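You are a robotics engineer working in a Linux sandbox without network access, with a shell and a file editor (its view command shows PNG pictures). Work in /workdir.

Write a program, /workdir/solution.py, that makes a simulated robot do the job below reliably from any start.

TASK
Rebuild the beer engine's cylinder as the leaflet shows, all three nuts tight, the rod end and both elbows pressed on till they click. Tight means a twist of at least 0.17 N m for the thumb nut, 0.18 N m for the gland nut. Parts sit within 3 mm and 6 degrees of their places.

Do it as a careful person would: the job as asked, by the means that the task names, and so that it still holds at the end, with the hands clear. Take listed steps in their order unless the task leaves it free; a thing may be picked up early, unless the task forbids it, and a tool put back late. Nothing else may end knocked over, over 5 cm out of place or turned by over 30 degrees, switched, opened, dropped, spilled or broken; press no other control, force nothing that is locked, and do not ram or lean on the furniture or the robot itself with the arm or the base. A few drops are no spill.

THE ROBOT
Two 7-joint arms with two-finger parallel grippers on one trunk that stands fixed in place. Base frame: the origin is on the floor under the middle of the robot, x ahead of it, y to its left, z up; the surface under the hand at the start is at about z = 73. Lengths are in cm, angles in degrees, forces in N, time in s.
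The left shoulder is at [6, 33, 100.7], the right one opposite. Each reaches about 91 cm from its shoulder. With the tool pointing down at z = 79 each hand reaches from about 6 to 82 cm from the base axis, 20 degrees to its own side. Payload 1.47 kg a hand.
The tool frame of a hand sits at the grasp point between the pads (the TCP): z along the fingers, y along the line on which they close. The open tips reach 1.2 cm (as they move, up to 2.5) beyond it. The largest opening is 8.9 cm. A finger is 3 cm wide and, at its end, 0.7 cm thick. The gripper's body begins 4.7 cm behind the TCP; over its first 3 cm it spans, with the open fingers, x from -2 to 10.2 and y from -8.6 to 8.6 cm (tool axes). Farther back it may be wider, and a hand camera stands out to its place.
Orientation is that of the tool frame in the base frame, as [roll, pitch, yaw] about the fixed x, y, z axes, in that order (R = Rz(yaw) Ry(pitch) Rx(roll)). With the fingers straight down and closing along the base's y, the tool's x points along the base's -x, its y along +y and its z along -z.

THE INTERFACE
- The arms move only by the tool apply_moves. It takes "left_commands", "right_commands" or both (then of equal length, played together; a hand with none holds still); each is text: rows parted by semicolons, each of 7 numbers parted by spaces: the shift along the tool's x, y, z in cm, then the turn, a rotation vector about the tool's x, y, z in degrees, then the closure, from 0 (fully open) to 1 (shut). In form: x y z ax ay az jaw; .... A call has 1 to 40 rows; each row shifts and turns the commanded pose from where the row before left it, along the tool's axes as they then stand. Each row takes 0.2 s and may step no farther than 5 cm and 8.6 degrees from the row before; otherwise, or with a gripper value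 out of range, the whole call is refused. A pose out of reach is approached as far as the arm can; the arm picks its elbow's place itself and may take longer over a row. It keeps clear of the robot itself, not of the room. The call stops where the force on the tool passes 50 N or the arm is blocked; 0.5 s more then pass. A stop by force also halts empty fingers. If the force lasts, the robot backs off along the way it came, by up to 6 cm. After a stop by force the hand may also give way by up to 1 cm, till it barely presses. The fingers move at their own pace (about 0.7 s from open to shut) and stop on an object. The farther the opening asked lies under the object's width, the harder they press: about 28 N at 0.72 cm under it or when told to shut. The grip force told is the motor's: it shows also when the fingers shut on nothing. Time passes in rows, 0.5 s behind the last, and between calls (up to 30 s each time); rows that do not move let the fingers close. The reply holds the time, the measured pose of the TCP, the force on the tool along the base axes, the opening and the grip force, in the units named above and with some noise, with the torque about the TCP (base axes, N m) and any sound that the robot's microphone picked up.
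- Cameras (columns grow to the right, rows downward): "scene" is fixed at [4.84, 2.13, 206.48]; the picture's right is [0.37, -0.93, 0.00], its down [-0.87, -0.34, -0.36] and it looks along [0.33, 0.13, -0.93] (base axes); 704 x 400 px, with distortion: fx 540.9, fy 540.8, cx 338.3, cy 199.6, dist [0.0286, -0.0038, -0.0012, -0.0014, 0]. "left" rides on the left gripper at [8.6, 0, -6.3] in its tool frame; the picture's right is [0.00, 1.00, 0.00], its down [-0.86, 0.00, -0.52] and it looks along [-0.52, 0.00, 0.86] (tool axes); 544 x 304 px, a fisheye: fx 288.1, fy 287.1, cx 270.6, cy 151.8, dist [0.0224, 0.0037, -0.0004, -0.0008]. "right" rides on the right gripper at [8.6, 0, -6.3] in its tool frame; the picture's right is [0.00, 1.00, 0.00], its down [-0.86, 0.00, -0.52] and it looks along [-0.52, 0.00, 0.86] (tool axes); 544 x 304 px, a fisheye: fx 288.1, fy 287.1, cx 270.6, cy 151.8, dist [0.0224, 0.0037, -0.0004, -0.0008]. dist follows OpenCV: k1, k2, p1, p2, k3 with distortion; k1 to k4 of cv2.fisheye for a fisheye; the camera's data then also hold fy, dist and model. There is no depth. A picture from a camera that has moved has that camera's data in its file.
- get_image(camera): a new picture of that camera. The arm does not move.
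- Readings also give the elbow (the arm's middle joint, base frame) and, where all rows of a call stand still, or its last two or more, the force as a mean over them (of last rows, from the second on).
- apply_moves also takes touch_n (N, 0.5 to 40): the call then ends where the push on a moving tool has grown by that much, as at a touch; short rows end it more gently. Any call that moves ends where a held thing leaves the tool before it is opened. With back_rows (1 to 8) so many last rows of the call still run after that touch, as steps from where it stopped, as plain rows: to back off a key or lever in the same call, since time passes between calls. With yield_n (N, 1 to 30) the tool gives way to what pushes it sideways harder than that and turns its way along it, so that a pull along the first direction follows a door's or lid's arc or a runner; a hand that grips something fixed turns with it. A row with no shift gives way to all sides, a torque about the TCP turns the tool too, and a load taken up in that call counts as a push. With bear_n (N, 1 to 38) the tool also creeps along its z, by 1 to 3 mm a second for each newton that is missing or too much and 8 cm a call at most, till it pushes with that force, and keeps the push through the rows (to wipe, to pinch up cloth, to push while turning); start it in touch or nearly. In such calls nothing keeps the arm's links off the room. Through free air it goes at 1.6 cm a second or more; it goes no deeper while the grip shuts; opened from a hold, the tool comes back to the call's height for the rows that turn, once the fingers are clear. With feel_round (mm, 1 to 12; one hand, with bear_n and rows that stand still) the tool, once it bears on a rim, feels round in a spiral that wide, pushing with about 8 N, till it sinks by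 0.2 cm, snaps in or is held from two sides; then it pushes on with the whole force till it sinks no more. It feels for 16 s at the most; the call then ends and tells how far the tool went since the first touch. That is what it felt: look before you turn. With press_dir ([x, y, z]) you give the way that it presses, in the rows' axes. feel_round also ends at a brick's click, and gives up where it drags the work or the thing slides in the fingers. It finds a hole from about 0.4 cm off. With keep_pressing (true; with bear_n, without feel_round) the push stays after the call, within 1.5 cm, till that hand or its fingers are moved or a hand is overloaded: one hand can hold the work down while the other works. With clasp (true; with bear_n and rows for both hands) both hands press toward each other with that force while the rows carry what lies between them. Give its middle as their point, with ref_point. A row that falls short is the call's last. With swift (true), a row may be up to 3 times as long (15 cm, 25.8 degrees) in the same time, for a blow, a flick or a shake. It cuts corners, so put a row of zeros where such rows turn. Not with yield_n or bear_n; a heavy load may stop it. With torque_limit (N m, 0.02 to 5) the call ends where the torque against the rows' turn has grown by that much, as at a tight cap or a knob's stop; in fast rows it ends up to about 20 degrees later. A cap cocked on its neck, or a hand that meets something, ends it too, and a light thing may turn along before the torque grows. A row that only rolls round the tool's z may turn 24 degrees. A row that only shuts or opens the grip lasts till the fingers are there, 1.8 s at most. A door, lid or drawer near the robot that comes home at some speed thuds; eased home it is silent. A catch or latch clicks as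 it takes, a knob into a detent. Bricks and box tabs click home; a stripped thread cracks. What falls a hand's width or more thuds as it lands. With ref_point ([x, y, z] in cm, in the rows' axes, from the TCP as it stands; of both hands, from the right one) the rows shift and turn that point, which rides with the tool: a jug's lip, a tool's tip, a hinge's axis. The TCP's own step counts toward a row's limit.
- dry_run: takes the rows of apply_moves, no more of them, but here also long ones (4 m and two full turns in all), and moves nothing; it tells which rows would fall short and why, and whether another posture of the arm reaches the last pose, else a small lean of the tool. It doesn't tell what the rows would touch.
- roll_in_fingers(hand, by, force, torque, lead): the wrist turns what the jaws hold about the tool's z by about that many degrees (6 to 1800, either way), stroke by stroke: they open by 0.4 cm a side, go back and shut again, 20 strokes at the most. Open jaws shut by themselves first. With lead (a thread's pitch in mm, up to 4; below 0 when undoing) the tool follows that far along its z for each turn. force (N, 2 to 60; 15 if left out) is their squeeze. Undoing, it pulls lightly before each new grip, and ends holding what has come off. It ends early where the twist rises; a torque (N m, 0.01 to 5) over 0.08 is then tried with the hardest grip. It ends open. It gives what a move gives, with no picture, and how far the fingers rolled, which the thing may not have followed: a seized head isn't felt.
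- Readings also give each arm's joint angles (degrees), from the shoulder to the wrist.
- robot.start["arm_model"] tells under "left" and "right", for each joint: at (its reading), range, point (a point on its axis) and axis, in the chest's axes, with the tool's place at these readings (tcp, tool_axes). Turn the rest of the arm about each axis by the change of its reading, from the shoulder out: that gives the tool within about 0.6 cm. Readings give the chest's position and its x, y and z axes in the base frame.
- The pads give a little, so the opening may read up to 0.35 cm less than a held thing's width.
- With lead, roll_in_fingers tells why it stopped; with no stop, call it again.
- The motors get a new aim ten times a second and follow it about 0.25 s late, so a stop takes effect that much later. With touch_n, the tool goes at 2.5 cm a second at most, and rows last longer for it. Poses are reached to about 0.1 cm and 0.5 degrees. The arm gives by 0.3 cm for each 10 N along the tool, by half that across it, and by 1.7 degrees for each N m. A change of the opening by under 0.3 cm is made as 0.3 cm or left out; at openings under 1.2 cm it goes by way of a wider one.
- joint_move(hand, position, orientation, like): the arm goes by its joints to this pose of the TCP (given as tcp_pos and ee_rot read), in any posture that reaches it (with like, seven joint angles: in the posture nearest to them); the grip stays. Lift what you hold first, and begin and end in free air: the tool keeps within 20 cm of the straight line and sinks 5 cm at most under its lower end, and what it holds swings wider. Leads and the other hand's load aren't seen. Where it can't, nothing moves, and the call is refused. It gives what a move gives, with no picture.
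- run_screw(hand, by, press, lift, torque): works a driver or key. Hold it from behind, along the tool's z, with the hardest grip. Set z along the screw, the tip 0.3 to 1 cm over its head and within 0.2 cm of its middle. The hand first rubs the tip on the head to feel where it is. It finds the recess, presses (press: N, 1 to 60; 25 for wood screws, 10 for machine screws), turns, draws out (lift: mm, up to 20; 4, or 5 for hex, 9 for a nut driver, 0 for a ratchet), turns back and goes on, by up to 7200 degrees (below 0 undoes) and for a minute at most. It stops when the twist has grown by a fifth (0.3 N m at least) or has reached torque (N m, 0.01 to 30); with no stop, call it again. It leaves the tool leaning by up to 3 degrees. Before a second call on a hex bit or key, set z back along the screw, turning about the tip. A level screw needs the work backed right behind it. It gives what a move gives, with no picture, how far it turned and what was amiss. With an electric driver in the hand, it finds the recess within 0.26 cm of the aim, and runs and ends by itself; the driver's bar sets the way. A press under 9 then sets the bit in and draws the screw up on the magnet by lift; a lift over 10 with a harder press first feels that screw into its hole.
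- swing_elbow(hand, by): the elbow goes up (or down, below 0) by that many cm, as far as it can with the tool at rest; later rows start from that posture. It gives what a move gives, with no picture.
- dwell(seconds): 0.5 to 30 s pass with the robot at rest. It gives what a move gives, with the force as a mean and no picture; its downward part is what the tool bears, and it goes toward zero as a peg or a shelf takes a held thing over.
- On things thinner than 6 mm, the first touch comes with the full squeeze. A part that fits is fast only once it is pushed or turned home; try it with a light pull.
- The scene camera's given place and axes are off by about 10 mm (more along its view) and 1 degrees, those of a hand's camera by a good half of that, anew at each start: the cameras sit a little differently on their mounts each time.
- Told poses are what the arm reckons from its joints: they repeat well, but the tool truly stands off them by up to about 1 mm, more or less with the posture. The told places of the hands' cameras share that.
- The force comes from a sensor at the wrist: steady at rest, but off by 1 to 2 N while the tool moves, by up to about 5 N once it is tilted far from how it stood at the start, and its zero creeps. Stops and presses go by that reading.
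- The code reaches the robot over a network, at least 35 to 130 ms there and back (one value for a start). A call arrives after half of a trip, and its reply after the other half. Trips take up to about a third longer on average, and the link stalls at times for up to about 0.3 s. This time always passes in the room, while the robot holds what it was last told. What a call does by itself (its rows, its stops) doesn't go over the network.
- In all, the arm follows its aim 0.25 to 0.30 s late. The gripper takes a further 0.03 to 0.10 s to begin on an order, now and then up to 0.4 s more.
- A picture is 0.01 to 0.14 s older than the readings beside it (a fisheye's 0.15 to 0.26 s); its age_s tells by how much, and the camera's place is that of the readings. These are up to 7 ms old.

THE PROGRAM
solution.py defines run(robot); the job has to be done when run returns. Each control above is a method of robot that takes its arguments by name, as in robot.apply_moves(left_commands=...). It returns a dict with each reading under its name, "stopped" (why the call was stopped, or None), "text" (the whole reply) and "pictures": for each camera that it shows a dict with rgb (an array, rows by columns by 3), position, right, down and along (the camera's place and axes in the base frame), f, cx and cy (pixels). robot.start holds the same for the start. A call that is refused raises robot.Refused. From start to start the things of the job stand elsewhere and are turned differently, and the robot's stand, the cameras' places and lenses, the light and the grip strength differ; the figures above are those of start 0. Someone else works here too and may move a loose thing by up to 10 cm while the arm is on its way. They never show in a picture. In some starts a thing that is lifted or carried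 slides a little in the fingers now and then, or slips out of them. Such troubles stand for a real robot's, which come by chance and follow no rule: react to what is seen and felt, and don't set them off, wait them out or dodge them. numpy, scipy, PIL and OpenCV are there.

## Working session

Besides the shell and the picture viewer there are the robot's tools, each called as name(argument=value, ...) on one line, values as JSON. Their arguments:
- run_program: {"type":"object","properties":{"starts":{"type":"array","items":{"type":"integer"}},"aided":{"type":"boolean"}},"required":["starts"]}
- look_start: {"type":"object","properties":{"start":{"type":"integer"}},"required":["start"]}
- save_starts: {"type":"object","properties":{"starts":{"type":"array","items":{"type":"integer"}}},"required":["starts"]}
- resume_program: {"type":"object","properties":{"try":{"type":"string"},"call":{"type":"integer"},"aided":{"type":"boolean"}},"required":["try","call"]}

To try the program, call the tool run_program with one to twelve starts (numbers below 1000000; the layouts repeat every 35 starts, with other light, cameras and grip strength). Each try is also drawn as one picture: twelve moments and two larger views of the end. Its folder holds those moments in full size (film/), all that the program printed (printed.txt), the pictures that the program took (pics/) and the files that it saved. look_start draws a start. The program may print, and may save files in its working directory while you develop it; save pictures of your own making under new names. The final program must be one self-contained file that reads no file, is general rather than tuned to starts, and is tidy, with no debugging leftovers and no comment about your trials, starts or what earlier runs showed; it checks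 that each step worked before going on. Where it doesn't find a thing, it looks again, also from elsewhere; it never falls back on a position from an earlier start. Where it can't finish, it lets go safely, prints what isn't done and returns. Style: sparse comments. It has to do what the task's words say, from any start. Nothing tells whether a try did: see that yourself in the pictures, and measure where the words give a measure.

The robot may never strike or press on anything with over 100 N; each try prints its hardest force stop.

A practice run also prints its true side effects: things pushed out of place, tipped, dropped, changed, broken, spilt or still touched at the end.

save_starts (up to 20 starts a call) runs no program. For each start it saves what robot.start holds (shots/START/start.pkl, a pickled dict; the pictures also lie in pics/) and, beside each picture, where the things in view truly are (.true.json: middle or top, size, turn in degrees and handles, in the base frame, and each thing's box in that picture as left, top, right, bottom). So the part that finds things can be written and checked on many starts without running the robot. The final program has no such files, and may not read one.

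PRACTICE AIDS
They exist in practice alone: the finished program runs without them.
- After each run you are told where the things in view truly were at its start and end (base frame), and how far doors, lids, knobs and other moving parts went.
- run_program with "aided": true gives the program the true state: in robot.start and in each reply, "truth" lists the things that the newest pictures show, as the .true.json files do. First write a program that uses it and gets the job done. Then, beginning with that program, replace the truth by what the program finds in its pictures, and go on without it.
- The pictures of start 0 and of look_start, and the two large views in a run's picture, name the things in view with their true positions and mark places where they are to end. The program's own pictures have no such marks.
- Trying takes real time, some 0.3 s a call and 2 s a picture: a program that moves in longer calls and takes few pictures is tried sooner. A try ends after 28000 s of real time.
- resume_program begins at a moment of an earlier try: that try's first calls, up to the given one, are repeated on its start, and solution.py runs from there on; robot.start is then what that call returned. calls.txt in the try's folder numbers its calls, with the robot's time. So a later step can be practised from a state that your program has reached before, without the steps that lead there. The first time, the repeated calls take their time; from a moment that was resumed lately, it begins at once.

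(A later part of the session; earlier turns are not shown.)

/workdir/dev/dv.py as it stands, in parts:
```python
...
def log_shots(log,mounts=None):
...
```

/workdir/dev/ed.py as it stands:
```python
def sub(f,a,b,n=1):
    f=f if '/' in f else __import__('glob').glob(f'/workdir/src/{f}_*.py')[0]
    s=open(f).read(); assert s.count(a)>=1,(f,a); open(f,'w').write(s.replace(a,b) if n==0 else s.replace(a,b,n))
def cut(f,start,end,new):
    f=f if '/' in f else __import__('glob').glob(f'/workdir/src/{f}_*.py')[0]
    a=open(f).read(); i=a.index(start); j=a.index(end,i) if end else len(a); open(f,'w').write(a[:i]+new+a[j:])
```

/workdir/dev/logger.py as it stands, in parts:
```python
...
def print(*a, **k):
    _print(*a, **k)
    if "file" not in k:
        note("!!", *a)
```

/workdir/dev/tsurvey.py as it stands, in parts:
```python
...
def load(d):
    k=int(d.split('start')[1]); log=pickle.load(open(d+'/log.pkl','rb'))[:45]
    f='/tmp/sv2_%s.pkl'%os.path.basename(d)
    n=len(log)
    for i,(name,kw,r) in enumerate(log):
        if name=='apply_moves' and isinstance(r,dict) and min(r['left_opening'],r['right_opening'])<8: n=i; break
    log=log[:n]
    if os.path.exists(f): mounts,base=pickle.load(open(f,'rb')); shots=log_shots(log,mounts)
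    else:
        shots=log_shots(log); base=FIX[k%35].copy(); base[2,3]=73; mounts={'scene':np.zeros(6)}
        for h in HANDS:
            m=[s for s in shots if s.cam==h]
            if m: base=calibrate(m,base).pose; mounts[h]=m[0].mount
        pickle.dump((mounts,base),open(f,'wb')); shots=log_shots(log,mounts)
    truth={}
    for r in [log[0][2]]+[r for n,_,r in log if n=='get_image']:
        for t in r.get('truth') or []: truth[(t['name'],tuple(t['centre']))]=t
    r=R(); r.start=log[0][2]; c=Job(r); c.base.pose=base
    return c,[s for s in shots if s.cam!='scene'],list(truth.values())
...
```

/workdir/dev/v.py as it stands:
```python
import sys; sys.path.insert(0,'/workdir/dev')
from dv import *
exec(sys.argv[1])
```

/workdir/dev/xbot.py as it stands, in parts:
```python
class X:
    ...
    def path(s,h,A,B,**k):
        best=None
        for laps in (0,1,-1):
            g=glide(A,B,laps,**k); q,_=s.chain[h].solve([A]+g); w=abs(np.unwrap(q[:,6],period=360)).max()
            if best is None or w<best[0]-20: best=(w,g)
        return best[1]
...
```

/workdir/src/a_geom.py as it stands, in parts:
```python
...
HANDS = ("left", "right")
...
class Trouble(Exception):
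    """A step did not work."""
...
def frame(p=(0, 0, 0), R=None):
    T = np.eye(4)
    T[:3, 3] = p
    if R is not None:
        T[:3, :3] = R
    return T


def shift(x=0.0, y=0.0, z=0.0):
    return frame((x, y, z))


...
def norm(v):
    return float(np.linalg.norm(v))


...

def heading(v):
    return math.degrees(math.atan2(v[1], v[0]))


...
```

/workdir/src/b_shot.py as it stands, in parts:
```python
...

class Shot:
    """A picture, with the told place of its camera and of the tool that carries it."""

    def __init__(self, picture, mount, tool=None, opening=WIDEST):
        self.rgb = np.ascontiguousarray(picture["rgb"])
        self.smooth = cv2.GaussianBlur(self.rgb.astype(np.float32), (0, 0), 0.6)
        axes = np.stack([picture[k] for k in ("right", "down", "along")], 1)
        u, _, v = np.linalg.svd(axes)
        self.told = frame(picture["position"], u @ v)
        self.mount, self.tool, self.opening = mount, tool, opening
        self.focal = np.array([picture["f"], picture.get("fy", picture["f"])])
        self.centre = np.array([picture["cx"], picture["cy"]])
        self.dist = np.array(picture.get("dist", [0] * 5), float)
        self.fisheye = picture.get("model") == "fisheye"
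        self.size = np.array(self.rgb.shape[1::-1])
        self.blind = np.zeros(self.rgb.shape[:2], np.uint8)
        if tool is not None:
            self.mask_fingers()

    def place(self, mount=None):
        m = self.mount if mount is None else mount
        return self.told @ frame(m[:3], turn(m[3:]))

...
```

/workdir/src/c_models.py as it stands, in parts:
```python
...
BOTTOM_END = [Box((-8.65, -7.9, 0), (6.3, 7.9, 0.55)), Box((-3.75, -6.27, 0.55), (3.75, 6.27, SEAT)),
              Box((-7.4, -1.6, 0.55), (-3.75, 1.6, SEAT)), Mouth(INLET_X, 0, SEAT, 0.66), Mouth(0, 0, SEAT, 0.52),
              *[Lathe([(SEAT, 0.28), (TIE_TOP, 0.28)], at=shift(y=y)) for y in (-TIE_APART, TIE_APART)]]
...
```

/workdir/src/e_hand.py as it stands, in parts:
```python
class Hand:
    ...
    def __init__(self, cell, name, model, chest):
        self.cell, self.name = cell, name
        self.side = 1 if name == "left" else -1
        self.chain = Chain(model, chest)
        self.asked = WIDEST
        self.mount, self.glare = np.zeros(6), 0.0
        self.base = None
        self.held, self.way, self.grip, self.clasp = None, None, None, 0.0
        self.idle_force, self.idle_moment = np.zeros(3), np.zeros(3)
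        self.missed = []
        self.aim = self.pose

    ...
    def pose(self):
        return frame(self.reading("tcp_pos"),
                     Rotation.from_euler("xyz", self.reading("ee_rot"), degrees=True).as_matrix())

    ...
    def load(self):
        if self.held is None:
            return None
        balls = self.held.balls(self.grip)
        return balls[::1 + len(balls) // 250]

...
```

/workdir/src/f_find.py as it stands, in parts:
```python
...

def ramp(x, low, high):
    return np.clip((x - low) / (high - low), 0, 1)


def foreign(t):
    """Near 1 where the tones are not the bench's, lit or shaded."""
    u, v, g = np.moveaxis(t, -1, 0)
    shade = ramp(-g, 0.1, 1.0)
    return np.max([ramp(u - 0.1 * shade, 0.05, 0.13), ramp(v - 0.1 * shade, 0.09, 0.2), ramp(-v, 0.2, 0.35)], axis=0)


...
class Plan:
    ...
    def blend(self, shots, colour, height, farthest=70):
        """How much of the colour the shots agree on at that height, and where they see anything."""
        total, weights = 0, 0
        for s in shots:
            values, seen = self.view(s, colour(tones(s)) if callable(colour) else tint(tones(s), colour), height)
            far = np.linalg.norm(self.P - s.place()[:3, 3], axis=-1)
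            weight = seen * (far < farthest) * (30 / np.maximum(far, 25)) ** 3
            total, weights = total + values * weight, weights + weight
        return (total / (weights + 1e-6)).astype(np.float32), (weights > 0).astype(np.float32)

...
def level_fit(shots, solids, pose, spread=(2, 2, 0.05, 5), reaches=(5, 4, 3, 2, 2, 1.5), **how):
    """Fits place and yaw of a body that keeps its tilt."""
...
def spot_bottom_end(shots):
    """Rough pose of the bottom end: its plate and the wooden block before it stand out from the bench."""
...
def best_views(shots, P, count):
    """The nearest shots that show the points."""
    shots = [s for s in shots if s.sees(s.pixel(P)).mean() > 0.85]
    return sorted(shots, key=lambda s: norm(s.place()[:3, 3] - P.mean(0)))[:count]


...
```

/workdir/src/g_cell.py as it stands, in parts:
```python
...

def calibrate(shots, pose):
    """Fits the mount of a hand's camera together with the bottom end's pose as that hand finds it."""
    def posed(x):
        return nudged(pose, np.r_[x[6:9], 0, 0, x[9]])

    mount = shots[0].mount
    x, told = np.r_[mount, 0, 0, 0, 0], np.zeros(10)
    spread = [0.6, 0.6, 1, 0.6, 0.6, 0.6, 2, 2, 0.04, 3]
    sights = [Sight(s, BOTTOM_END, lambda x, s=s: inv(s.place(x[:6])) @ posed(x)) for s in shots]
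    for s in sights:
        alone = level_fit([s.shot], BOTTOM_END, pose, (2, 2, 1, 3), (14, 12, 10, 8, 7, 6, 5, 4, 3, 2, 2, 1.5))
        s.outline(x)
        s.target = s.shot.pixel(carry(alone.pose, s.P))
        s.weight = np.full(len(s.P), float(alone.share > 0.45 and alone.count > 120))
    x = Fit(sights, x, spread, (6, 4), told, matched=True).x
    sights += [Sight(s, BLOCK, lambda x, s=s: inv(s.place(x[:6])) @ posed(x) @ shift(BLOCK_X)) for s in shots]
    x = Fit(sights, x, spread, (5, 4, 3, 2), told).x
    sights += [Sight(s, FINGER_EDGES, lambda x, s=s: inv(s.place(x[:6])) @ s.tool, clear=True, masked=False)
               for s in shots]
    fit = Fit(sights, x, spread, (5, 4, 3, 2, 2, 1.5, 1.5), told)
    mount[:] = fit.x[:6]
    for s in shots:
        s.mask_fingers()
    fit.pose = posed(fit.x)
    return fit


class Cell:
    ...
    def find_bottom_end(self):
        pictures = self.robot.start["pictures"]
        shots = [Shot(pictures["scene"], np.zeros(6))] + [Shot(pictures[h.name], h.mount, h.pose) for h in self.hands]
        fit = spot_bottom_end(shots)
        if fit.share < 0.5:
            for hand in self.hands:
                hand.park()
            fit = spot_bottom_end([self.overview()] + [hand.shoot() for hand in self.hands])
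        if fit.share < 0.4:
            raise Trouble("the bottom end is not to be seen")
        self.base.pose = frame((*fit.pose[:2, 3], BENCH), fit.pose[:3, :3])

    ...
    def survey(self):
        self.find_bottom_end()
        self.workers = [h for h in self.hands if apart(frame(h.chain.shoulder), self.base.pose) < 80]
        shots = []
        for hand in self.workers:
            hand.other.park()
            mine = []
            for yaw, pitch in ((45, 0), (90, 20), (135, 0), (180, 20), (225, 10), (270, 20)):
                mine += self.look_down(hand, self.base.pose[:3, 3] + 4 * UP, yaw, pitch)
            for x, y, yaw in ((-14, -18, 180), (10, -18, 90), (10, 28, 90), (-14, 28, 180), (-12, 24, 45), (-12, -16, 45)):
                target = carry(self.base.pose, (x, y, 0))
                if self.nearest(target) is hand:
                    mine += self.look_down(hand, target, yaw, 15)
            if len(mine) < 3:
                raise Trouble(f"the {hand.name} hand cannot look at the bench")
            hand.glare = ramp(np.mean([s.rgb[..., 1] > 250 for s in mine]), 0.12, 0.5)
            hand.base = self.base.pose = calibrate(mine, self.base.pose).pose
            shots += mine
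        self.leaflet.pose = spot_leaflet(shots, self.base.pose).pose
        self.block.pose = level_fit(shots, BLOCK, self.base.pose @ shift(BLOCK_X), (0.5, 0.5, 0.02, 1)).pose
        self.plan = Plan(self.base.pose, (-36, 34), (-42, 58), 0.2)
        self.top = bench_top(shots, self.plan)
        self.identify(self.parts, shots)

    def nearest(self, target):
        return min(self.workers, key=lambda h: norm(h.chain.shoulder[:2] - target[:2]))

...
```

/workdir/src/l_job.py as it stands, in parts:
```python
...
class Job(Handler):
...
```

View /tmp/m.png

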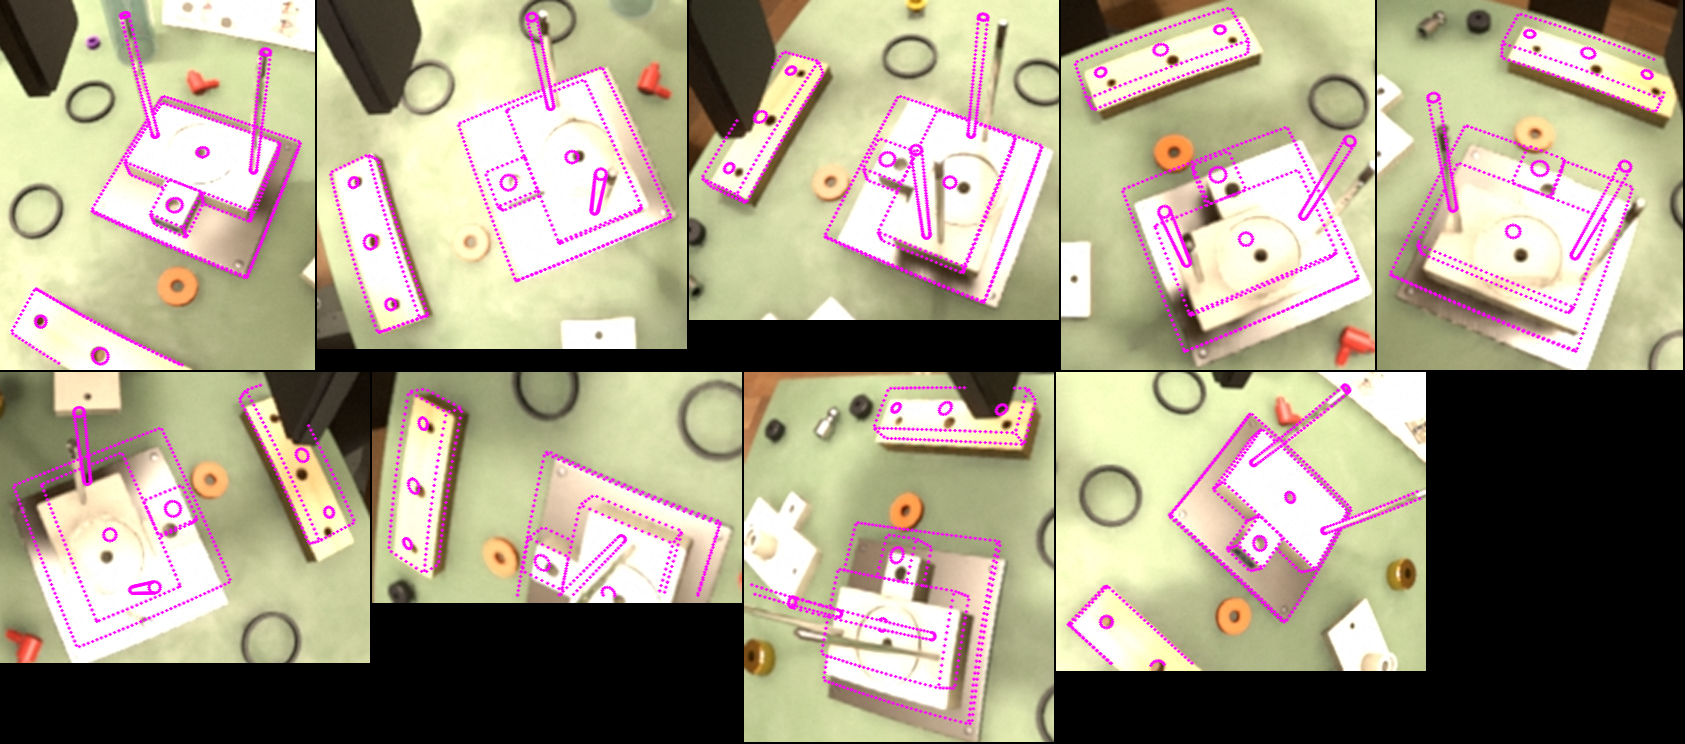

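```bash
cd /workdir && python3 - <<'EOF'
import sys; sys.path.insert(0,'dev')
from ed import *
sub('g','def calibrate(shots, pose):','''def bottom_end_near(shot, pose):
    """The best fit of the bottom end in one shot, within some cm of the pose."""
    best = None
    for x, y in sorted(product((0, -2, 2, -4, 4), repeat=2), key=norm)[:21]:
        fit = level_fit([shot], BOTTOM_END, shift(x, y) @ pose, (2, 2, 0.5, 3), (12, 10, 8, 6, 4, 3, 2, 1.5))
        best = fit if best is None or fit.share > best.share else best
        if best.share > 0.55 or best.count < 60:
            break
    return best


def calibrate(shots, pose):''')
sub('g','''        alone = level_fit([s.shot], BOTTOM_END, pose, (2, 2, 1, 3), (14, 12, 10, 8, 7, 6, 5, 4, 3, 2, 2, 1.5))
''','''        alone = bottom_end_near(s.shot, pose)
''')
sub('g','alone.share > 0.45 and alone.count > 120','alone.share > 0.36 and alone.count > 120')
EOF
cat > dev/tcal.py <<'EOF'
import sys; sys.path.insert(0,'/workdir/dev')
from dv import *
FIX=pickle.load(open('/workdir/dev/keep/fix.pkl','rb'))
class R: pass
for pat in sys.argv[1:]:
  for d in sorted(glob.glob('/workdir/runs/'+pat)):
    fs=sorted(glob.glob(d+'/log*.pkl'))
    if not fs: continue
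    k=int(d.split('start')[1]); log=pickle.load(open(fs[0],'rb'))[:52]
    for i,(name,kw,r) in enumerate(log):
        if name=='apply_moves' and isinstance(r,dict) and min(r['left_opening'],r['right_opening'])<8: log=log[:i]; break
    r=R(); r.start=log[0][2]
    if 'arm_model' not in r.start or len(log)<10: continue
    c=Job(r); pictures=r.start['pictures']
    f=spot_bottom_end([Shot(pictures["scene"], np.zeros(6))] + [Shot(pictures[h.name], h.mount, h.pose) for h in c.hands]); base=frame((*f.pose[:2,3],73),f.pose[:3,:3])
    out=[os.path.basename(d),'rough',(base-FIX[k%35])[:2,3].round(1),'%.2f'%f.share]; shots=log_shots(log)
    for h in HANDS:
        m=[s for s in shots if s.cam==h][:10]
        if m:
            t=time.time(); f=calibrate(m,base); base=f.pose; out+=[h,(base-FIX[k%35])[:2,3].round(2),'share %.2f (%.2f) %.0fs'%(f.share,np.median(f.shares[:len(m)]),time.time()-t)]
    print(*out,flush=True)
EOF
(python3 dev/tcal.py '031*' > /tmp/a.txt &  python3 dev/tcal.py '024*' '030*' > /tmp/b.txt; wait); cat /tmp/a.txt /tmp/b.txt
```

```text
031_start1 rough [0. 0.] 0.83 left [ 1.36 -0.43] share 0.74 (0.67) 3s right [ 1.51 -0.47] share 0.78 (0.71) 2s
031_start12 rough [ 0. -0.] 0.82 right [0.35 0.01] share 0.86 (0.80) 2s
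031_start14 rough [ 0. -0.] 0.71 left [ 0.75 -0.22] share 0.78 (0.73) 3s right [ 0.7  -0.27] share 0.80 (0.74) 2s
031_start22 rough [-1.1  0.2] 0.84 left [ 0.03 -0.29] share 0.76 (0.70) 4s right [ 0.02 -0.36] share 0.81 (0.73) 2s
031_start23 rough [-2.   0.1] 0.86 left [-0.77 -0.06] share 0.86 (0.81) 3s right [-0.84 -0.11] share 0.88 (0.84) 2s
031_start26 rough [ 0.5 -0.3] 0.84 left [0.13 0.73] share 0.83 (0.78) 2s right [0.18 0.78] share 0.82 (0.78) 2s
031_start3 rough [-0. -0.] 0.83 left [ 0.1  -0.36] share 0.86 (0.83) 2s right [ 0.14 -0.36] share 0.85 (0.78) 2s
031_start31 rough [-0.7 -0.9] 0.84 left [-0.02 -0.01] share 0.80 (0.75) 2s right [0.08 0.11] share 0.81 (0.75) 2s
031_start32 rough [-0. -0.] 0.88 left [-0.06 -0.09] share 0.82 (0.79) 2s
031_start6 rough [-0.7  0. ] 0.88 left [-0.61  0.45] share 0.76 (0.68) 2s right [-0.65  0.62] share 0.79 (0.71) 2s
031_start630 rough [-2.1  1.8] 0.83 left [-0.77  0.68] share 0.85 (0.78) 3s right [-0.76  0.75] share 0.87 (0.83) 2s
031_start9 rough [ 0.6 -2.7] 0.82 left [1.27 0.29] share 0.69 (0.62) 12s right [1.24 0.26] share 0.78 (0.67) 2s
024_start70 rough [-1.   1.6] 0.83 left [-0.85  0.75] share 0.82 (0.79) 2s right [-0.85  0.72] share 0.49 (0.33) 18s
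024_start71 rough [1.1 0.1] 0.87 left [ 1.37 -0.61] share 0.83 (0.80) 2s right [ 1.44 -0.47] share 0.84 (0.80) 2s
024_start72 rough [-0.3 -3. ] 0.88 right [ 0.19 -0.17] share 0.80 (0.77) 4s
024_start73 rough [-1.5  0. ] 0.86 left [ 0.29 -0.27] share 0.85 (0.80) 3s right [ 0.16 -0.28] share 0.84 (0.81) 2s
024_start74 rough [-0.2  0.7] 0.80 left [0.03 0.71] share 0.75 (0.72) 4s right [0.01 0.7 ] share 0.79 (0.70) 2s
024_start75 rough [0.9 1.4] 0.87 left [ 0.14 -0.  ] share 0.84 (0.77) 2s right [ 0.01 -0.11] share 0.75 (0.70) 2s
024_start76 rough [-1.   2.7] 0.75 left [-0.69  0.66] share 0.74 (0.70) 4s right [-0.72  0.58] share 0.70 (0.59) 10s
024_start77 rough [-1.2  0.1] 0.81 left [-0.11  0.22] share 0.81 (0.81) 3s right [-0.1   0.17] share 0.80 (0.73) 2s
024_start78 rough [-0.4 -2.3] 0.81 left [ 0.26 -0.95] share 0.81 (0.75) 3s right [ 0.21 -0.84] share 0.80 (0.72) 2s
024_start79 rough [1.9 1.4] 0.85 left [1.18 0.26] share 0.75 (0.69) 3s right [1.15 0.29] share 0.71 (0.68) 6s
024_start80 rough [-0.2  1. ] 0.87 left [0.28 0.96] share 0.84 (0.79) 2s right [0.14 0.99] share 0.86 (0.81) 2s
024_start81 rough [-0.8 -0.6] 0.75 left [0.08 0.08] share 0.81 (0.78) 4s right [0.15 0.08] share 0.69 (0.61) 8s
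```

```bash
cd /workdir && python3 dev/v.py "
out=[]
for f in glob.glob('shots/*/start.pkl'):
    st=pickle.load(open(f,'rb')); out.append((max(np.mean(st['pictures'][c]['rgb'][...,1]>250) for c in HANDS),f.split('/')[1],[round(np.mean(st['pictures'][c]['rgb'][...,1]>250),2) for c in HANDS+('scene',)]))
print(len(out),[(b,[float(x) for x in c]) for a,b,c in sorted(out)[::-1][:10]])
log=pickle.load(open('runs/024_start70/log.pkl','rb'))[:48]
print([float(np.mean(log[0][2]['pictures'][c]['rgb'][...,1]>250).round(2)) for c in HANDS],[(s.cam[0],float(np.mean(s.rgb[...,1]>250).round(2))) for s in log_shots(log)])
tile([cv2.resize(s.rgb[::-1,::-1,::-1],None,fx=.68,fy=.68) for s in log_shots(log) if s.cam=='right'][:10])
"; cat runs/024_start70/printed.txt | head -5
```

```text
55 [('9', [0.28, 0.0, 0.02]), ('21', [0.09, 0.17, 0.02]), ('22', [0.12, 0.06, 0.0]), ('14', [0.0, 0.11, 0.08]), ('665', [0.09, 0.06, 0.01]), ('280', [0.06, 0.09, 0.14]), ('385', [0.04, 0.09, 0.05]), ('455', [0.08, 0.0, 0.06]), ('420', [0.08, 0.0, 0.06]), ('27', [0.08, 0.06, 0.06])]
[0.07, 0.57] [('l', 0.1), ('l', 0.19), ('l', 0.18), ('l', 0.06), ('l', 0.03), ('l', 0.11), ('l', 0.0), ('l', 0.02), ('l', 0.08), ('r', 0.6), ('r', 0.59), ('r', 0.61), ('r', 0.58), ('r', 0.61), ('r', 0.66), ('r', 0.39), ('r', 0.6), ('r', 0.56), ('r', 0.41), ('r', 0.43), ('r', 0.61), ('r', 0.57)]
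<run_path>.Trouble: not found: top end, inlet elbow, barrel seal, barrel seal, thumb nut, thumb nut, gland nut, rod end
real 238 cpu 35
```

View /tmp/m.png

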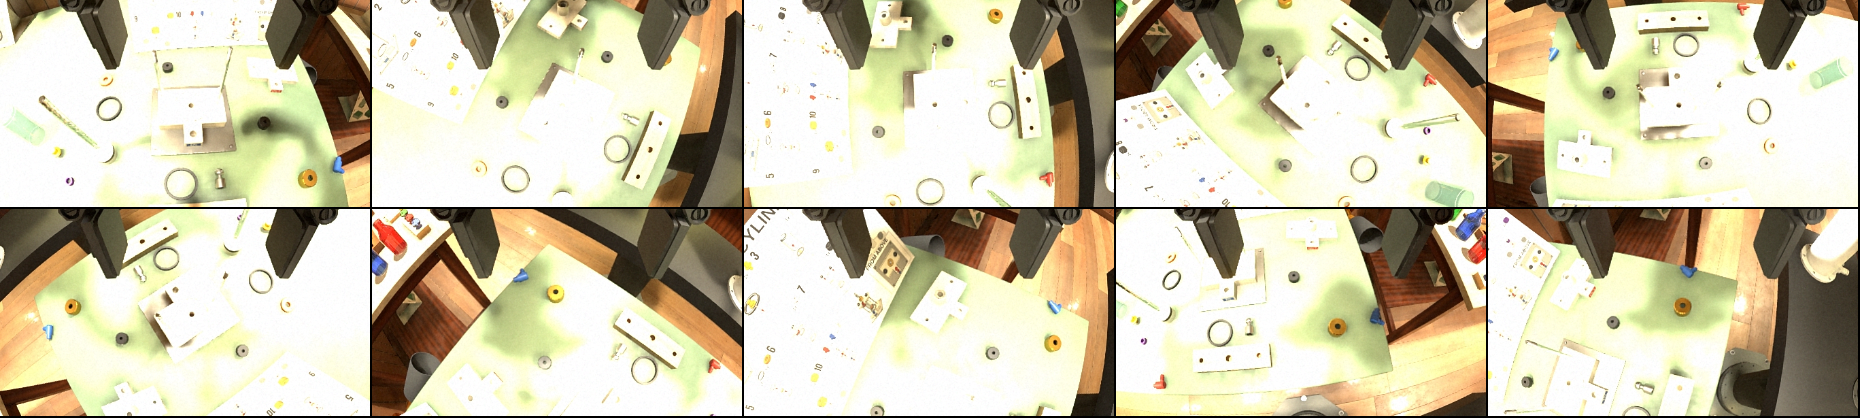

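```bash
cd /workdir && python3 - <<'EOF'
import sys; sys.path.insert(0,'dev')
from ed import *
sub('b','''class Shot:''','''def glare(picture):
    """From 0 for a well exposed picture to 1 for one that is washed out."""
    return ramp(np.mean(picture["rgb"][..., 1] > 250), 0.12, 0.5)


class Shot:''')
sub('b','''        self.mount, self.tool, self.opening = mount, tool, opening
''','''        self.mount, self.tool, self.opening, self.glare = mount, tool, opening, glare(picture)
''')
cut('f','def ramp(','def foreign(','')
sub('a','def heading(v):','''def ramp(x, low, high):
    return np.clip((x - low) / (high - low), 0, 1)


def heading(v):''')
sub('f','''(30 / np.maximum(far, 25)) ** 3
''','''(30 / np.maximum(far, 25) / (1 + 3 * s.glare ** 2)) ** 3
''')
sub('f','''key=lambda s: norm(s.place()[:3, 3] - P.mean(0)))[:count]''','''key=lambda s: norm(s.place()[:3, 3] - P.mean(0)) * (1 + s.glare ** 2))[:count]''')
sub('e','''        self.mount, self.glare = np.zeros(6), 0.0
''','''        self.mount, self.glare = np.zeros(6), 0.0
''')
sub('g','''        fit = spot_bottom_end(shots)
        if fit.share < 0.5:''','''        for hand, shot in zip(self.hands, shots[1:]):
            hand.glare = shot.glare
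        fit = spot_bottom_end(shots)
        if fit.share < 0.5:''')
sub('g','''            if len(mine) < 3:
                raise Trouble(f"the {hand.name} hand cannot look at the bench")
            hand.glare = ramp(np.mean([s.rgb[..., 1] > 250 for s in mine]), 0.12, 0.5)
            hand.base = self.base.pose = calibrate(mine, self.base.pose).pose
''','''            fit = len(mine) > 2 and calibrate(mine, self.base.pose)
            if not fit or fit.share < 0.38:
                raise Trouble(f"the {hand.name} hand gets no good view of the bottom end")
            hand.glare = np.mean([s.glare for s in mine])
            hand.base = self.base.pose = fit.pose
''')
sub('g','''key=lambda h: norm(h.chain.shoulder[:2] - target[:2]))''','''key=lambda h: max(norm(h.chain.shoulder[:2] - target[:2]), 100 * h.glare))''')
sub('/workdir/dev/tsurvey.py',"log=pickle.load(open(d+'/log.pkl','rb'))[:45]","log=pickle.load(open(sorted(glob.glob(d+'/log*.pkl'))[0],'rb'))[:50]")
EOF
rm -f /tmp/sv2_*; (python3 dev/tsurvey.py '031*' '024*' > /tmp/a.txt &  python3 dev/tsurvey.py '008*' > /tmp/b.txt; wait); cat /tmp/a.txt /tmp/b.txt
```

```text
Still running in the background as job /tmp/bash_jobs.1000/50feacf46e0f (pid 3898).
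```

```bash
cd /workdir; ls; cat /tmp/bash_jobs.1000/50feacf46e0f/rc 2>/dev/null; cat /tmp/a.txt | tail -40; echo ----; cat /tmp/b.txt | tail -40; wc -l src/*
```

```text
__pycache__
dev
pics
runs
shots
solution.py
src
start0
031_start1 22s 
031_start12 16s 
031_start14 17s 
031_start22 19s 
031_start23 21s 
031_start26 18s 
031_start3 19s 
031_start31 19s 
031_start32 16s 
031_start6 20s 
031_start630 17s 
031_start9 19s 
024_start70 19s 
024_start71 20s 
024_start72 19s 
024_start73 19s 
024_start74 23s outlet elbow [-0.52 -0.13  0.57] t166/90 | piston flap LOST
024_start75 21s 
024_start76 19s rod seal [0.05 0.21 0.13] t9/0
024_start77 17s 
024_start78 21s 
024_start79 22s 
024_start80 20s 
----
008_start36 18s 
008_start37 15s 
008_start38 18s 
008_start39 17s outlet elbow [-0.58 -0.11  0.71] t164/90
008_start40 18s 
008_start41 20s 
008_start42 20s 
008_start43 21s 
008_start44 18s 
008_start45 17s barrel seal LOST
008_start46 18s 
008_start47 15s 
   224 src/a_geom.py
   183 src/b_shot.py
   176 src/c_models.py
    83 src/d_arm.py
   347 src/e_hand.py
   393 src/f_find.py
   179 src/g_cell.py
   135 src/h_grips.py
   203 src/i_plan.py
   449 src/j_handle.py
    85 src/k_nuts.py
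   240 src/l_job.py
     9 src/z_run.py
  2706 total
```

```bash
cd /workdir; cat dev/build.sh; bash dev/build.sh; (python3 dev/off.py "range(35)" 1 > /tmp/off.txt 2>&1 &) ; cat src/l_job.py src/z_run.py src/k_nuts.py
```

```text
#!/bin/bash
# build.sh [final | state.pkl]; env: MAIN, STOP, DROP
cd /workdir
if [ "$1" = final ]; then cat src/[a-z]_*.py > solution.py; else
  cat src/[a-y]_*.py ${MAIN:-dev/m2.py} dev/logger.py > solution.py
  echo "STOP = ${STOP:-None}; DROP = ${DROP:-None}" >> solution.py
  python3 -c "
import sys,zlib,base64,pickle
f='$1'
print('STATE =',repr(base64.b64encode(zlib.compress(open(f,'rb').read())).decode() if f else None))
if f: print('resume at call',pickle.load(open(f,'rb'))['n'],file=sys.stderr)" >> solution.py
fi
python3 -m py_compile solution.py && wc -l solution.py
2929 solution.py


# ---------------------------------------------------------------- the job

BARREL_FOOT, UPPER_SEAL, TOP_FOOT = 3.27, 14.4, 15.12
BARREL_TOP, TOP_FACE, BOSS, ROD_TOP = 15.05, 16.45, 19.5, 24.2


def seat_at(z, edges=(), x=0.0, y=0.0, **how):
    """A seat for a part's foot at height z; edges are the heights of its foot at which it can catch."""
    return Seat([shift(x, y, z)], [edge - z for edge in edges], **how)


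class Job(Handler):
    def loose(self, name):
        """The part of that name that lies handiest."""
        parts = [p for p in self.parts if p.name == name and p.loose]
        return min(parts, key=lambda p: (p.centre[2] < BENCH + 1.2, norm(p.centre - self.base.centre)))

    def fitted(self, name):
        return next(p for p in self.parts if p.name == name and not p.loose)

    def put(self, part, seat):
        move, goal = self.deliver(part, seat)
        self.press(move.hand, goal[2, 3])
        self.let_go(move)
        self.check(move.hand, part)

    def lay(self, part, seat):
        """Lets a light part go over its seat, unless it lies there already."""
        if self.height_in(part, seat) < 1.2:
            part.pose, part.seat = self.base.pose @ seat.poses[0], seat
            return self.nearest(part.centre)
        move, _ = self.deliver(part, seat)
        self.let_go(move)
        return move.hand

    def clear_the_way(self):
        for part in sorted(self.parts, key=lambda p: -p.centre[2]):
            ends = [(hand, grip, -grip.cost) for grip in grips(part) for hand in self.workers]
            for _ in range(2):
                if not self.in_the_way(part):
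                    break
                with suppress(Trouble):
                    move = self.pick_up(part, lambda: self.move_aside(part, ends))
                    self.bring(move)
                    self.let_go(move)
                    break
                self.recover()

    def seal(self, part, seat):
        self.check(self.lay(part, seat), part, 1.0)
        self.check(self.tamp(part, 5.05, 0.7)[0], part)

    def lower_seal(self, part):
        self.seal(part, seat_at(FLOOR, release=0.25))

    def valve(self, part):
        self.put(part, seat_at(1.8, [FLOOR], force=24))

    def barrel(self, part):
        self.put(part, seat_at(BARREL_FOOT, [FLOOR + 0.7], force=24))

    def piston(self, part):
        move, goal = self.deliver(part, seat_at(FLOOR, [BARREL_TOP]))
        hand = move.hand
        if hand.pose[2, 3] > goal[2, 3] + 0.3:
            self.look_at_hold(hand, hand.shoot())
            if apart(hand.pose @ hand.grip, hand.base) > 0.8:
                raise Trouble("the piston is not in the barrel")
            self.press(hand, (hand.base @ move.end @ inv(hand.grip))[2, 3], 25)
        self.let_go(move)
        self.check(hand, part, 0.5)

    def flap(self, part):
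        seat = seat_at(6.0, [ROD_TOP], release=13.0, aside=self.rod_tip(self.fitted("piston")))
        self.check(self.lay(part, seat), part, 0.6)

    def upper_seal(self, part):
        self.seal(part, seat_at(UPPER_SEAL, [BARREL_TOP + 0.75], release=0.4, rise=ROD_TOP + 0.5 - UPPER_SEAL))

    def top_end(self, part):
        piston = self.fitted("piston")
        move, goal = self.deliver(part, seat_at(TOP_FOOT, [ROD_TOP, TIE_TOP], aside=self.rod_tip(piston)))
        piston.pose = self.base.pose @ shift(z=FLOOR)
        self.press(move.hand, goal[2, 3], 25)
        self.let_go(move)
        self.check(move.hand, part, 0.3)

    def nut_seat(self, y, z):
        return seat_at(z, [TIE_TOP], y=y, rolls=(0, -42, -21, 21, 42), allows=lambda grip: abs(grip.pitch) <= 30)

    def screw_on(self, move, goal, lead, most):
        """Starts a nut on its thread, turns it by so many degrees at most and lets go; True if it came tight."""
        hand, part = move.hand, move.hand.held
        for _ in range(3):
            winder = Winder(move, goal, lead)
            hand.slide(-0.08 * UP)
            winder.tighten(400)
            if winder.caught():
                tight = winder.tighten(most)
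                move.end = shift(z=-0.5) @ move.end
                self.let_go(move)
                self.check(hand, part, 0.3 if tight else 0.5)
                return tight
            winder.go_back(0)
            self.press(hand, hand.pose[2, 3] - 0.5, 8)
        raise Trouble(f"the {part.name} does not catch its thread")

    def thumb_nut(self, part, y, most):
        self.screw_on(*self.deliver(part, self.nut_seat(y, 17.05)), 0.1, most)

    def first_nut(self, part):
        self.thumb_nut(part, TIE_APART, 1800)

    def second_nut(self, part):
        self.thumb_nut(part, -TIE_APART, 3400)

    def retighten(self, part):
        """Takes a thumb nut on its rod again and turns it tight; True if it was tight already."""
        pose = inv(self.base.pose) @ part.pose
        move, take = self.retake(part, self.nut_seat(pose[1, 3], pose[2, 3]))
        winder = Winder(move, take, 0.03)
        was_tight = winder.strain(TIGHT) > ENOUGH + 0.02
        tight = was_tight or winder.tighten(2600)
        self.let_go(move)
        if not tight:
            raise Trouble("a thumb nut does not come tight")
        return was_tight

    def tighten_both(self):
        """Each nut takes load off the other, so they are tightened by turns."""
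        nuts = sorted((p for p in self.parts if p.name == "thumb nut"), key=lambda p: -carry(inv(self.base.pose), p.centre)[1])
        for nut in 2 * nuts:
            if self.retighten(nut):
                break

    def rod_seal(self, part):
        move, goal = self.deliver(part, seat_at(BOSS - 0.4, [ROD_TOP], host=self.fitted("piston"), force=24))
        move.hand.jaws(move.grip.width - 0.9)
        self.press(move.hand, goal[2, 3], 30)
        self.let_go(move)
        self.check(move.hand, part, 0.8)

    def gland_nut(self, part):
        seat = seat_at(18.9, [ROD_TOP - 1.5], host=self.fitted("piston"), rolls=(0, -70, -35, 35, 70), rise=5.9)
        move, goal = self.deliver(part, seat)
        self.press(move.hand, goal[2, 3], 25)
        if not self.screw_on(move, goal, 0.15, 3000):
            raise Trouble("the gland nut does not come tight")

    def click_home(self, part, top):
        for _ in range(2):
            hand, home = self.tamp(part, 0, top, click=True)
            if home:
                hand.jaws(3)
                return hand
        raise Trouble(f"the {part.name} does not click")

    def aim_spout(self, hand, part, seat, play, within):
        """Turns a seated elbow until its spout points the right way."""
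        for _ in range(4):
            yaw = heading(self.check(hand, part, play)[:3, 0])
            if within < abs(yaw) < 12:
                yaw = heading(self.locate(hand, part)[:3, 0])
            if abs(yaw) < within:
                return
            part.pose = part.pose @ spin(z=yaw)
            move, take = self.retake(part, seat)
            hand, axis = move.hand, frame((take @ move.hand.grip)[:3, 3])
            hand.follow([axis @ spin(z=-a) @ inv(axis) @ hand.aim for a in np.linspace(0, yaw, 2 + int(abs(yaw) / 3))[1:]],
                        still=2, torque_limit=0.4)
            self.let_go(move)
        raise Trouble(f"the {part.name} points the wrong way")

    def elbow_seat(self, x, face, host=None):
        return seat_at(face - STEM + 0.05, [face], x=x, host=host, force=6, allows=lambda grip: grip.low(np.eye(4)) > STEM + 0.1)

    def elbow(self, part, x, face, host=None):
        seat = self.elbow_seat(x, face, host)
        move, goal = self.deliver(part, seat)
        self.press(move.hand, goal[2, 3], 4)
        self.let_go(move)
        hand = move.hand
        if not self.clicks:
            self.aim_spout(hand, part, seat, 0.9, 2.2)
            hand = self.click_home(part, 3.29)
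        self.aim_spout(hand, part, seat, 0.25, 3.5)

    def outlet_elbow(self, part):
        self.elbow(part, OUTLET_X, TOP_FACE, self.fitted("top end"))

    def inlet_elbow(self, part):
        self.elbow(part, INLET_X, SEAT)

    def rod_end(self, part):
        move, goal = self.deliver(part, seat_at(ROD_TOP - 1.2, [ROD_TOP], host=self.fitted("piston"), force=24))
        if not self.clicks:
            self.press(move.hand, goal[2, 3], 28, click=True)
        self.let_go(move)
        self.check(move.hand, part, 0.3 if self.clicks else 1.2)
        if not self.clicks:
            self.check(self.click_home(part, 3.6), part)

    def steps(self):
        return [(None, self.survey), (None, self.clear_the_way),
                ("barrel seal", self.lower_seal), ("inlet valve", self.valve), ("barrel", self.barrel),
                ("piston", self.piston), ("piston flap", self.flap), ("barrel seal", self.upper_seal),
                ("top end", self.top_end), ("thumb nut", self.first_nut), ("thumb nut", self.second_nut),
                (None, self.tighten_both), ("rod seal", self.rod_seal), ("gland nut", self.gland_nut),
                ("inlet elbow", self.inlet_elbow), ("outlet elbow", self.outlet_elbow), ("rod end", self.rod_end)]

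    def do(self, name, step):
        """Does a step, and again after a mishap; False if it cannot be done."""
        parts, self.clicks = [self.loose(name)] if name else [], 0
        for _ in range(6):
            try:
                self.recover()
                step(*parts)
            except (Trouble, self.robot.Refused) as trouble:
                print(f"{step.__name__}: {trouble}")
            else:
                for part in parts:
                    part.loose = False
                return True
        return False

    def withdraw(self):
        """Leaves the hands empty and clear of the work."""
        for hand in self.hands:
            with suppress(Trouble, self.robot.Refused):
                self.empty(hand)
            if hand.held:
                hand.slide((BENCH - hand.pose[2, 3]) * UP, touch_n=3)
                hand.held = None
                hand.jaws(hand.way.gap)
                hand.slide(hand.pose[:3, 2] * -HOVER, 1)
        for hand in self.hands:
            with suppress(Trouble, self.robot.Refused):
                hand.park()


def run(robot):
    job = Job(robot)
    steps = job.steps()
    while steps and job.do(*steps[0]):
        steps.pop(0)
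    job.withdraw()
    print("Not done: " + ", ".join(step.__name__ for _, step in steps) if steps else "The cylinder is rebuilt.")


# ---------------------------------------------------------------- turning nuts

BEARING, ENOUGH, TIGHT = 0.12, 0.2, 0.25


class Winder:
    """Turns the nut that a hand holds clockwise, in strokes about the nut's upright axis."""

    def __init__(self, move, goal, lead):
        self.hand, self.grip, self.span, self.lead = move.hand, move.grip, max(move.seat.rolls), lead
        self.axis = frame((goal @ self.hand.grip)[:3, 3])
        self.start = inv(self.axis) @ above(goal, self.hand.aim[2, 3] - goal[2, 3])
        self.roll = self.turned = 0.0
        self.strokes = 0

    def pose(self, roll, turned):
        return self.axis @ shift(z=-min(self.lead * turned / 360, 0.6)) @ spin(z=-roll) @ self.start

    def twist(self):
        return self.hand.moment(self.axis[:3, 3])[2]

    def go_back(self, roll):
        hand, slack = self.hand, self.grip.width + 0.7
        rolls = np.linspace(self.roll, roll, 2 + int(abs(self.roll - roll) / 22))[1:]
        poses = [self.pose(roll, self.turned) for roll in rolls]
        rows = [hand.row(opening=slack)] + hand.rows(poses, hand.aim, slack) + [hand.row(opening=slack)]
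        if abs(self.grip.pitch) > 10 or self.strokes % 6 == 5:
            hand.play(rows, swift=True)
            rows = hand.rows(poses[-1:], hand.aim, slack)
        hand.play(rows + [hand.row()], bound=True, swift=True)
        hand.check_hold()
        self.roll = roll

    def advance(self, by, **how):
        pace = np.interp(abs(self.grip.pitch), (0, 20), (22, 7.8))
        steps = np.linspace(0, by, 2 + int(by / pace))[1:]
        reply = self.hand.follow([self.pose(self.roll + a, self.turned + a) for a in steps], 1, bound=True,
                                 swift=bool(steps[0] > 7.8), **how)
        gone = by + wrap(heading(self.pose(self.roll + by, 0)[:3, 1]) - heading(self.hand.pose[:3, 1])) * bool(reply["stopped"])
        self.roll, self.turned = self.roll + gone, self.turned + gone
        self.axis[:2, 3] += 0.008 * self.hand.push[:2] * min(gone / 40, 1)
        return reply

    def wind(self, most):
        """Turns until the nut bears (True) or has gone that many degrees in all."""
        while self.turned < most:
            if self.turned:
                self.go_back(-self.span)
            # Slipping pads pass on a twist that swells and fades with each facet, so the strokes end at changing angles.
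            self.strokes += 1
            reply = self.advance(self.span - self.roll - 9 * (self.strokes % 3 == 1) - 18 * (self.strokes % 3 == 2), torque_limit=0.3)
            if reply["stopped"] or self.twist() > BEARING:
                return True
        return False

    def strain(self, wanted):
        """Turns on in small steps; gives the highest twist that the nut has stood."""
        self.go_back(-16)
        highest = 0
        while highest < wanted and self.roll < 16:
            self.advance(4)
            highest = max(highest, self.twist())
        return highest

    def tighten(self, most):
        """Turns until the nut is tight (True) or has gone that many degrees in all."""
        wanted = TIGHT
        while self.wind(most):
            twist = self.strain(wanted)
            if twist >= wanted:
                return True
            if twist > ENOUGH - 0.03:
                wanted = max(wanted - 0.015, ENOUGH - 0.015)
        return False

    def caught(self):
        """Whether the thread holds against a light pull."""
        hand = self.hand
        before = hand.push[2]
        hand.slide(0.3 * UP, still=2, bound=True)
        holds = hand.push[2] < before - 2.5
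        hand.slide(-0.3 * UP, bound=True)
        return holds
```

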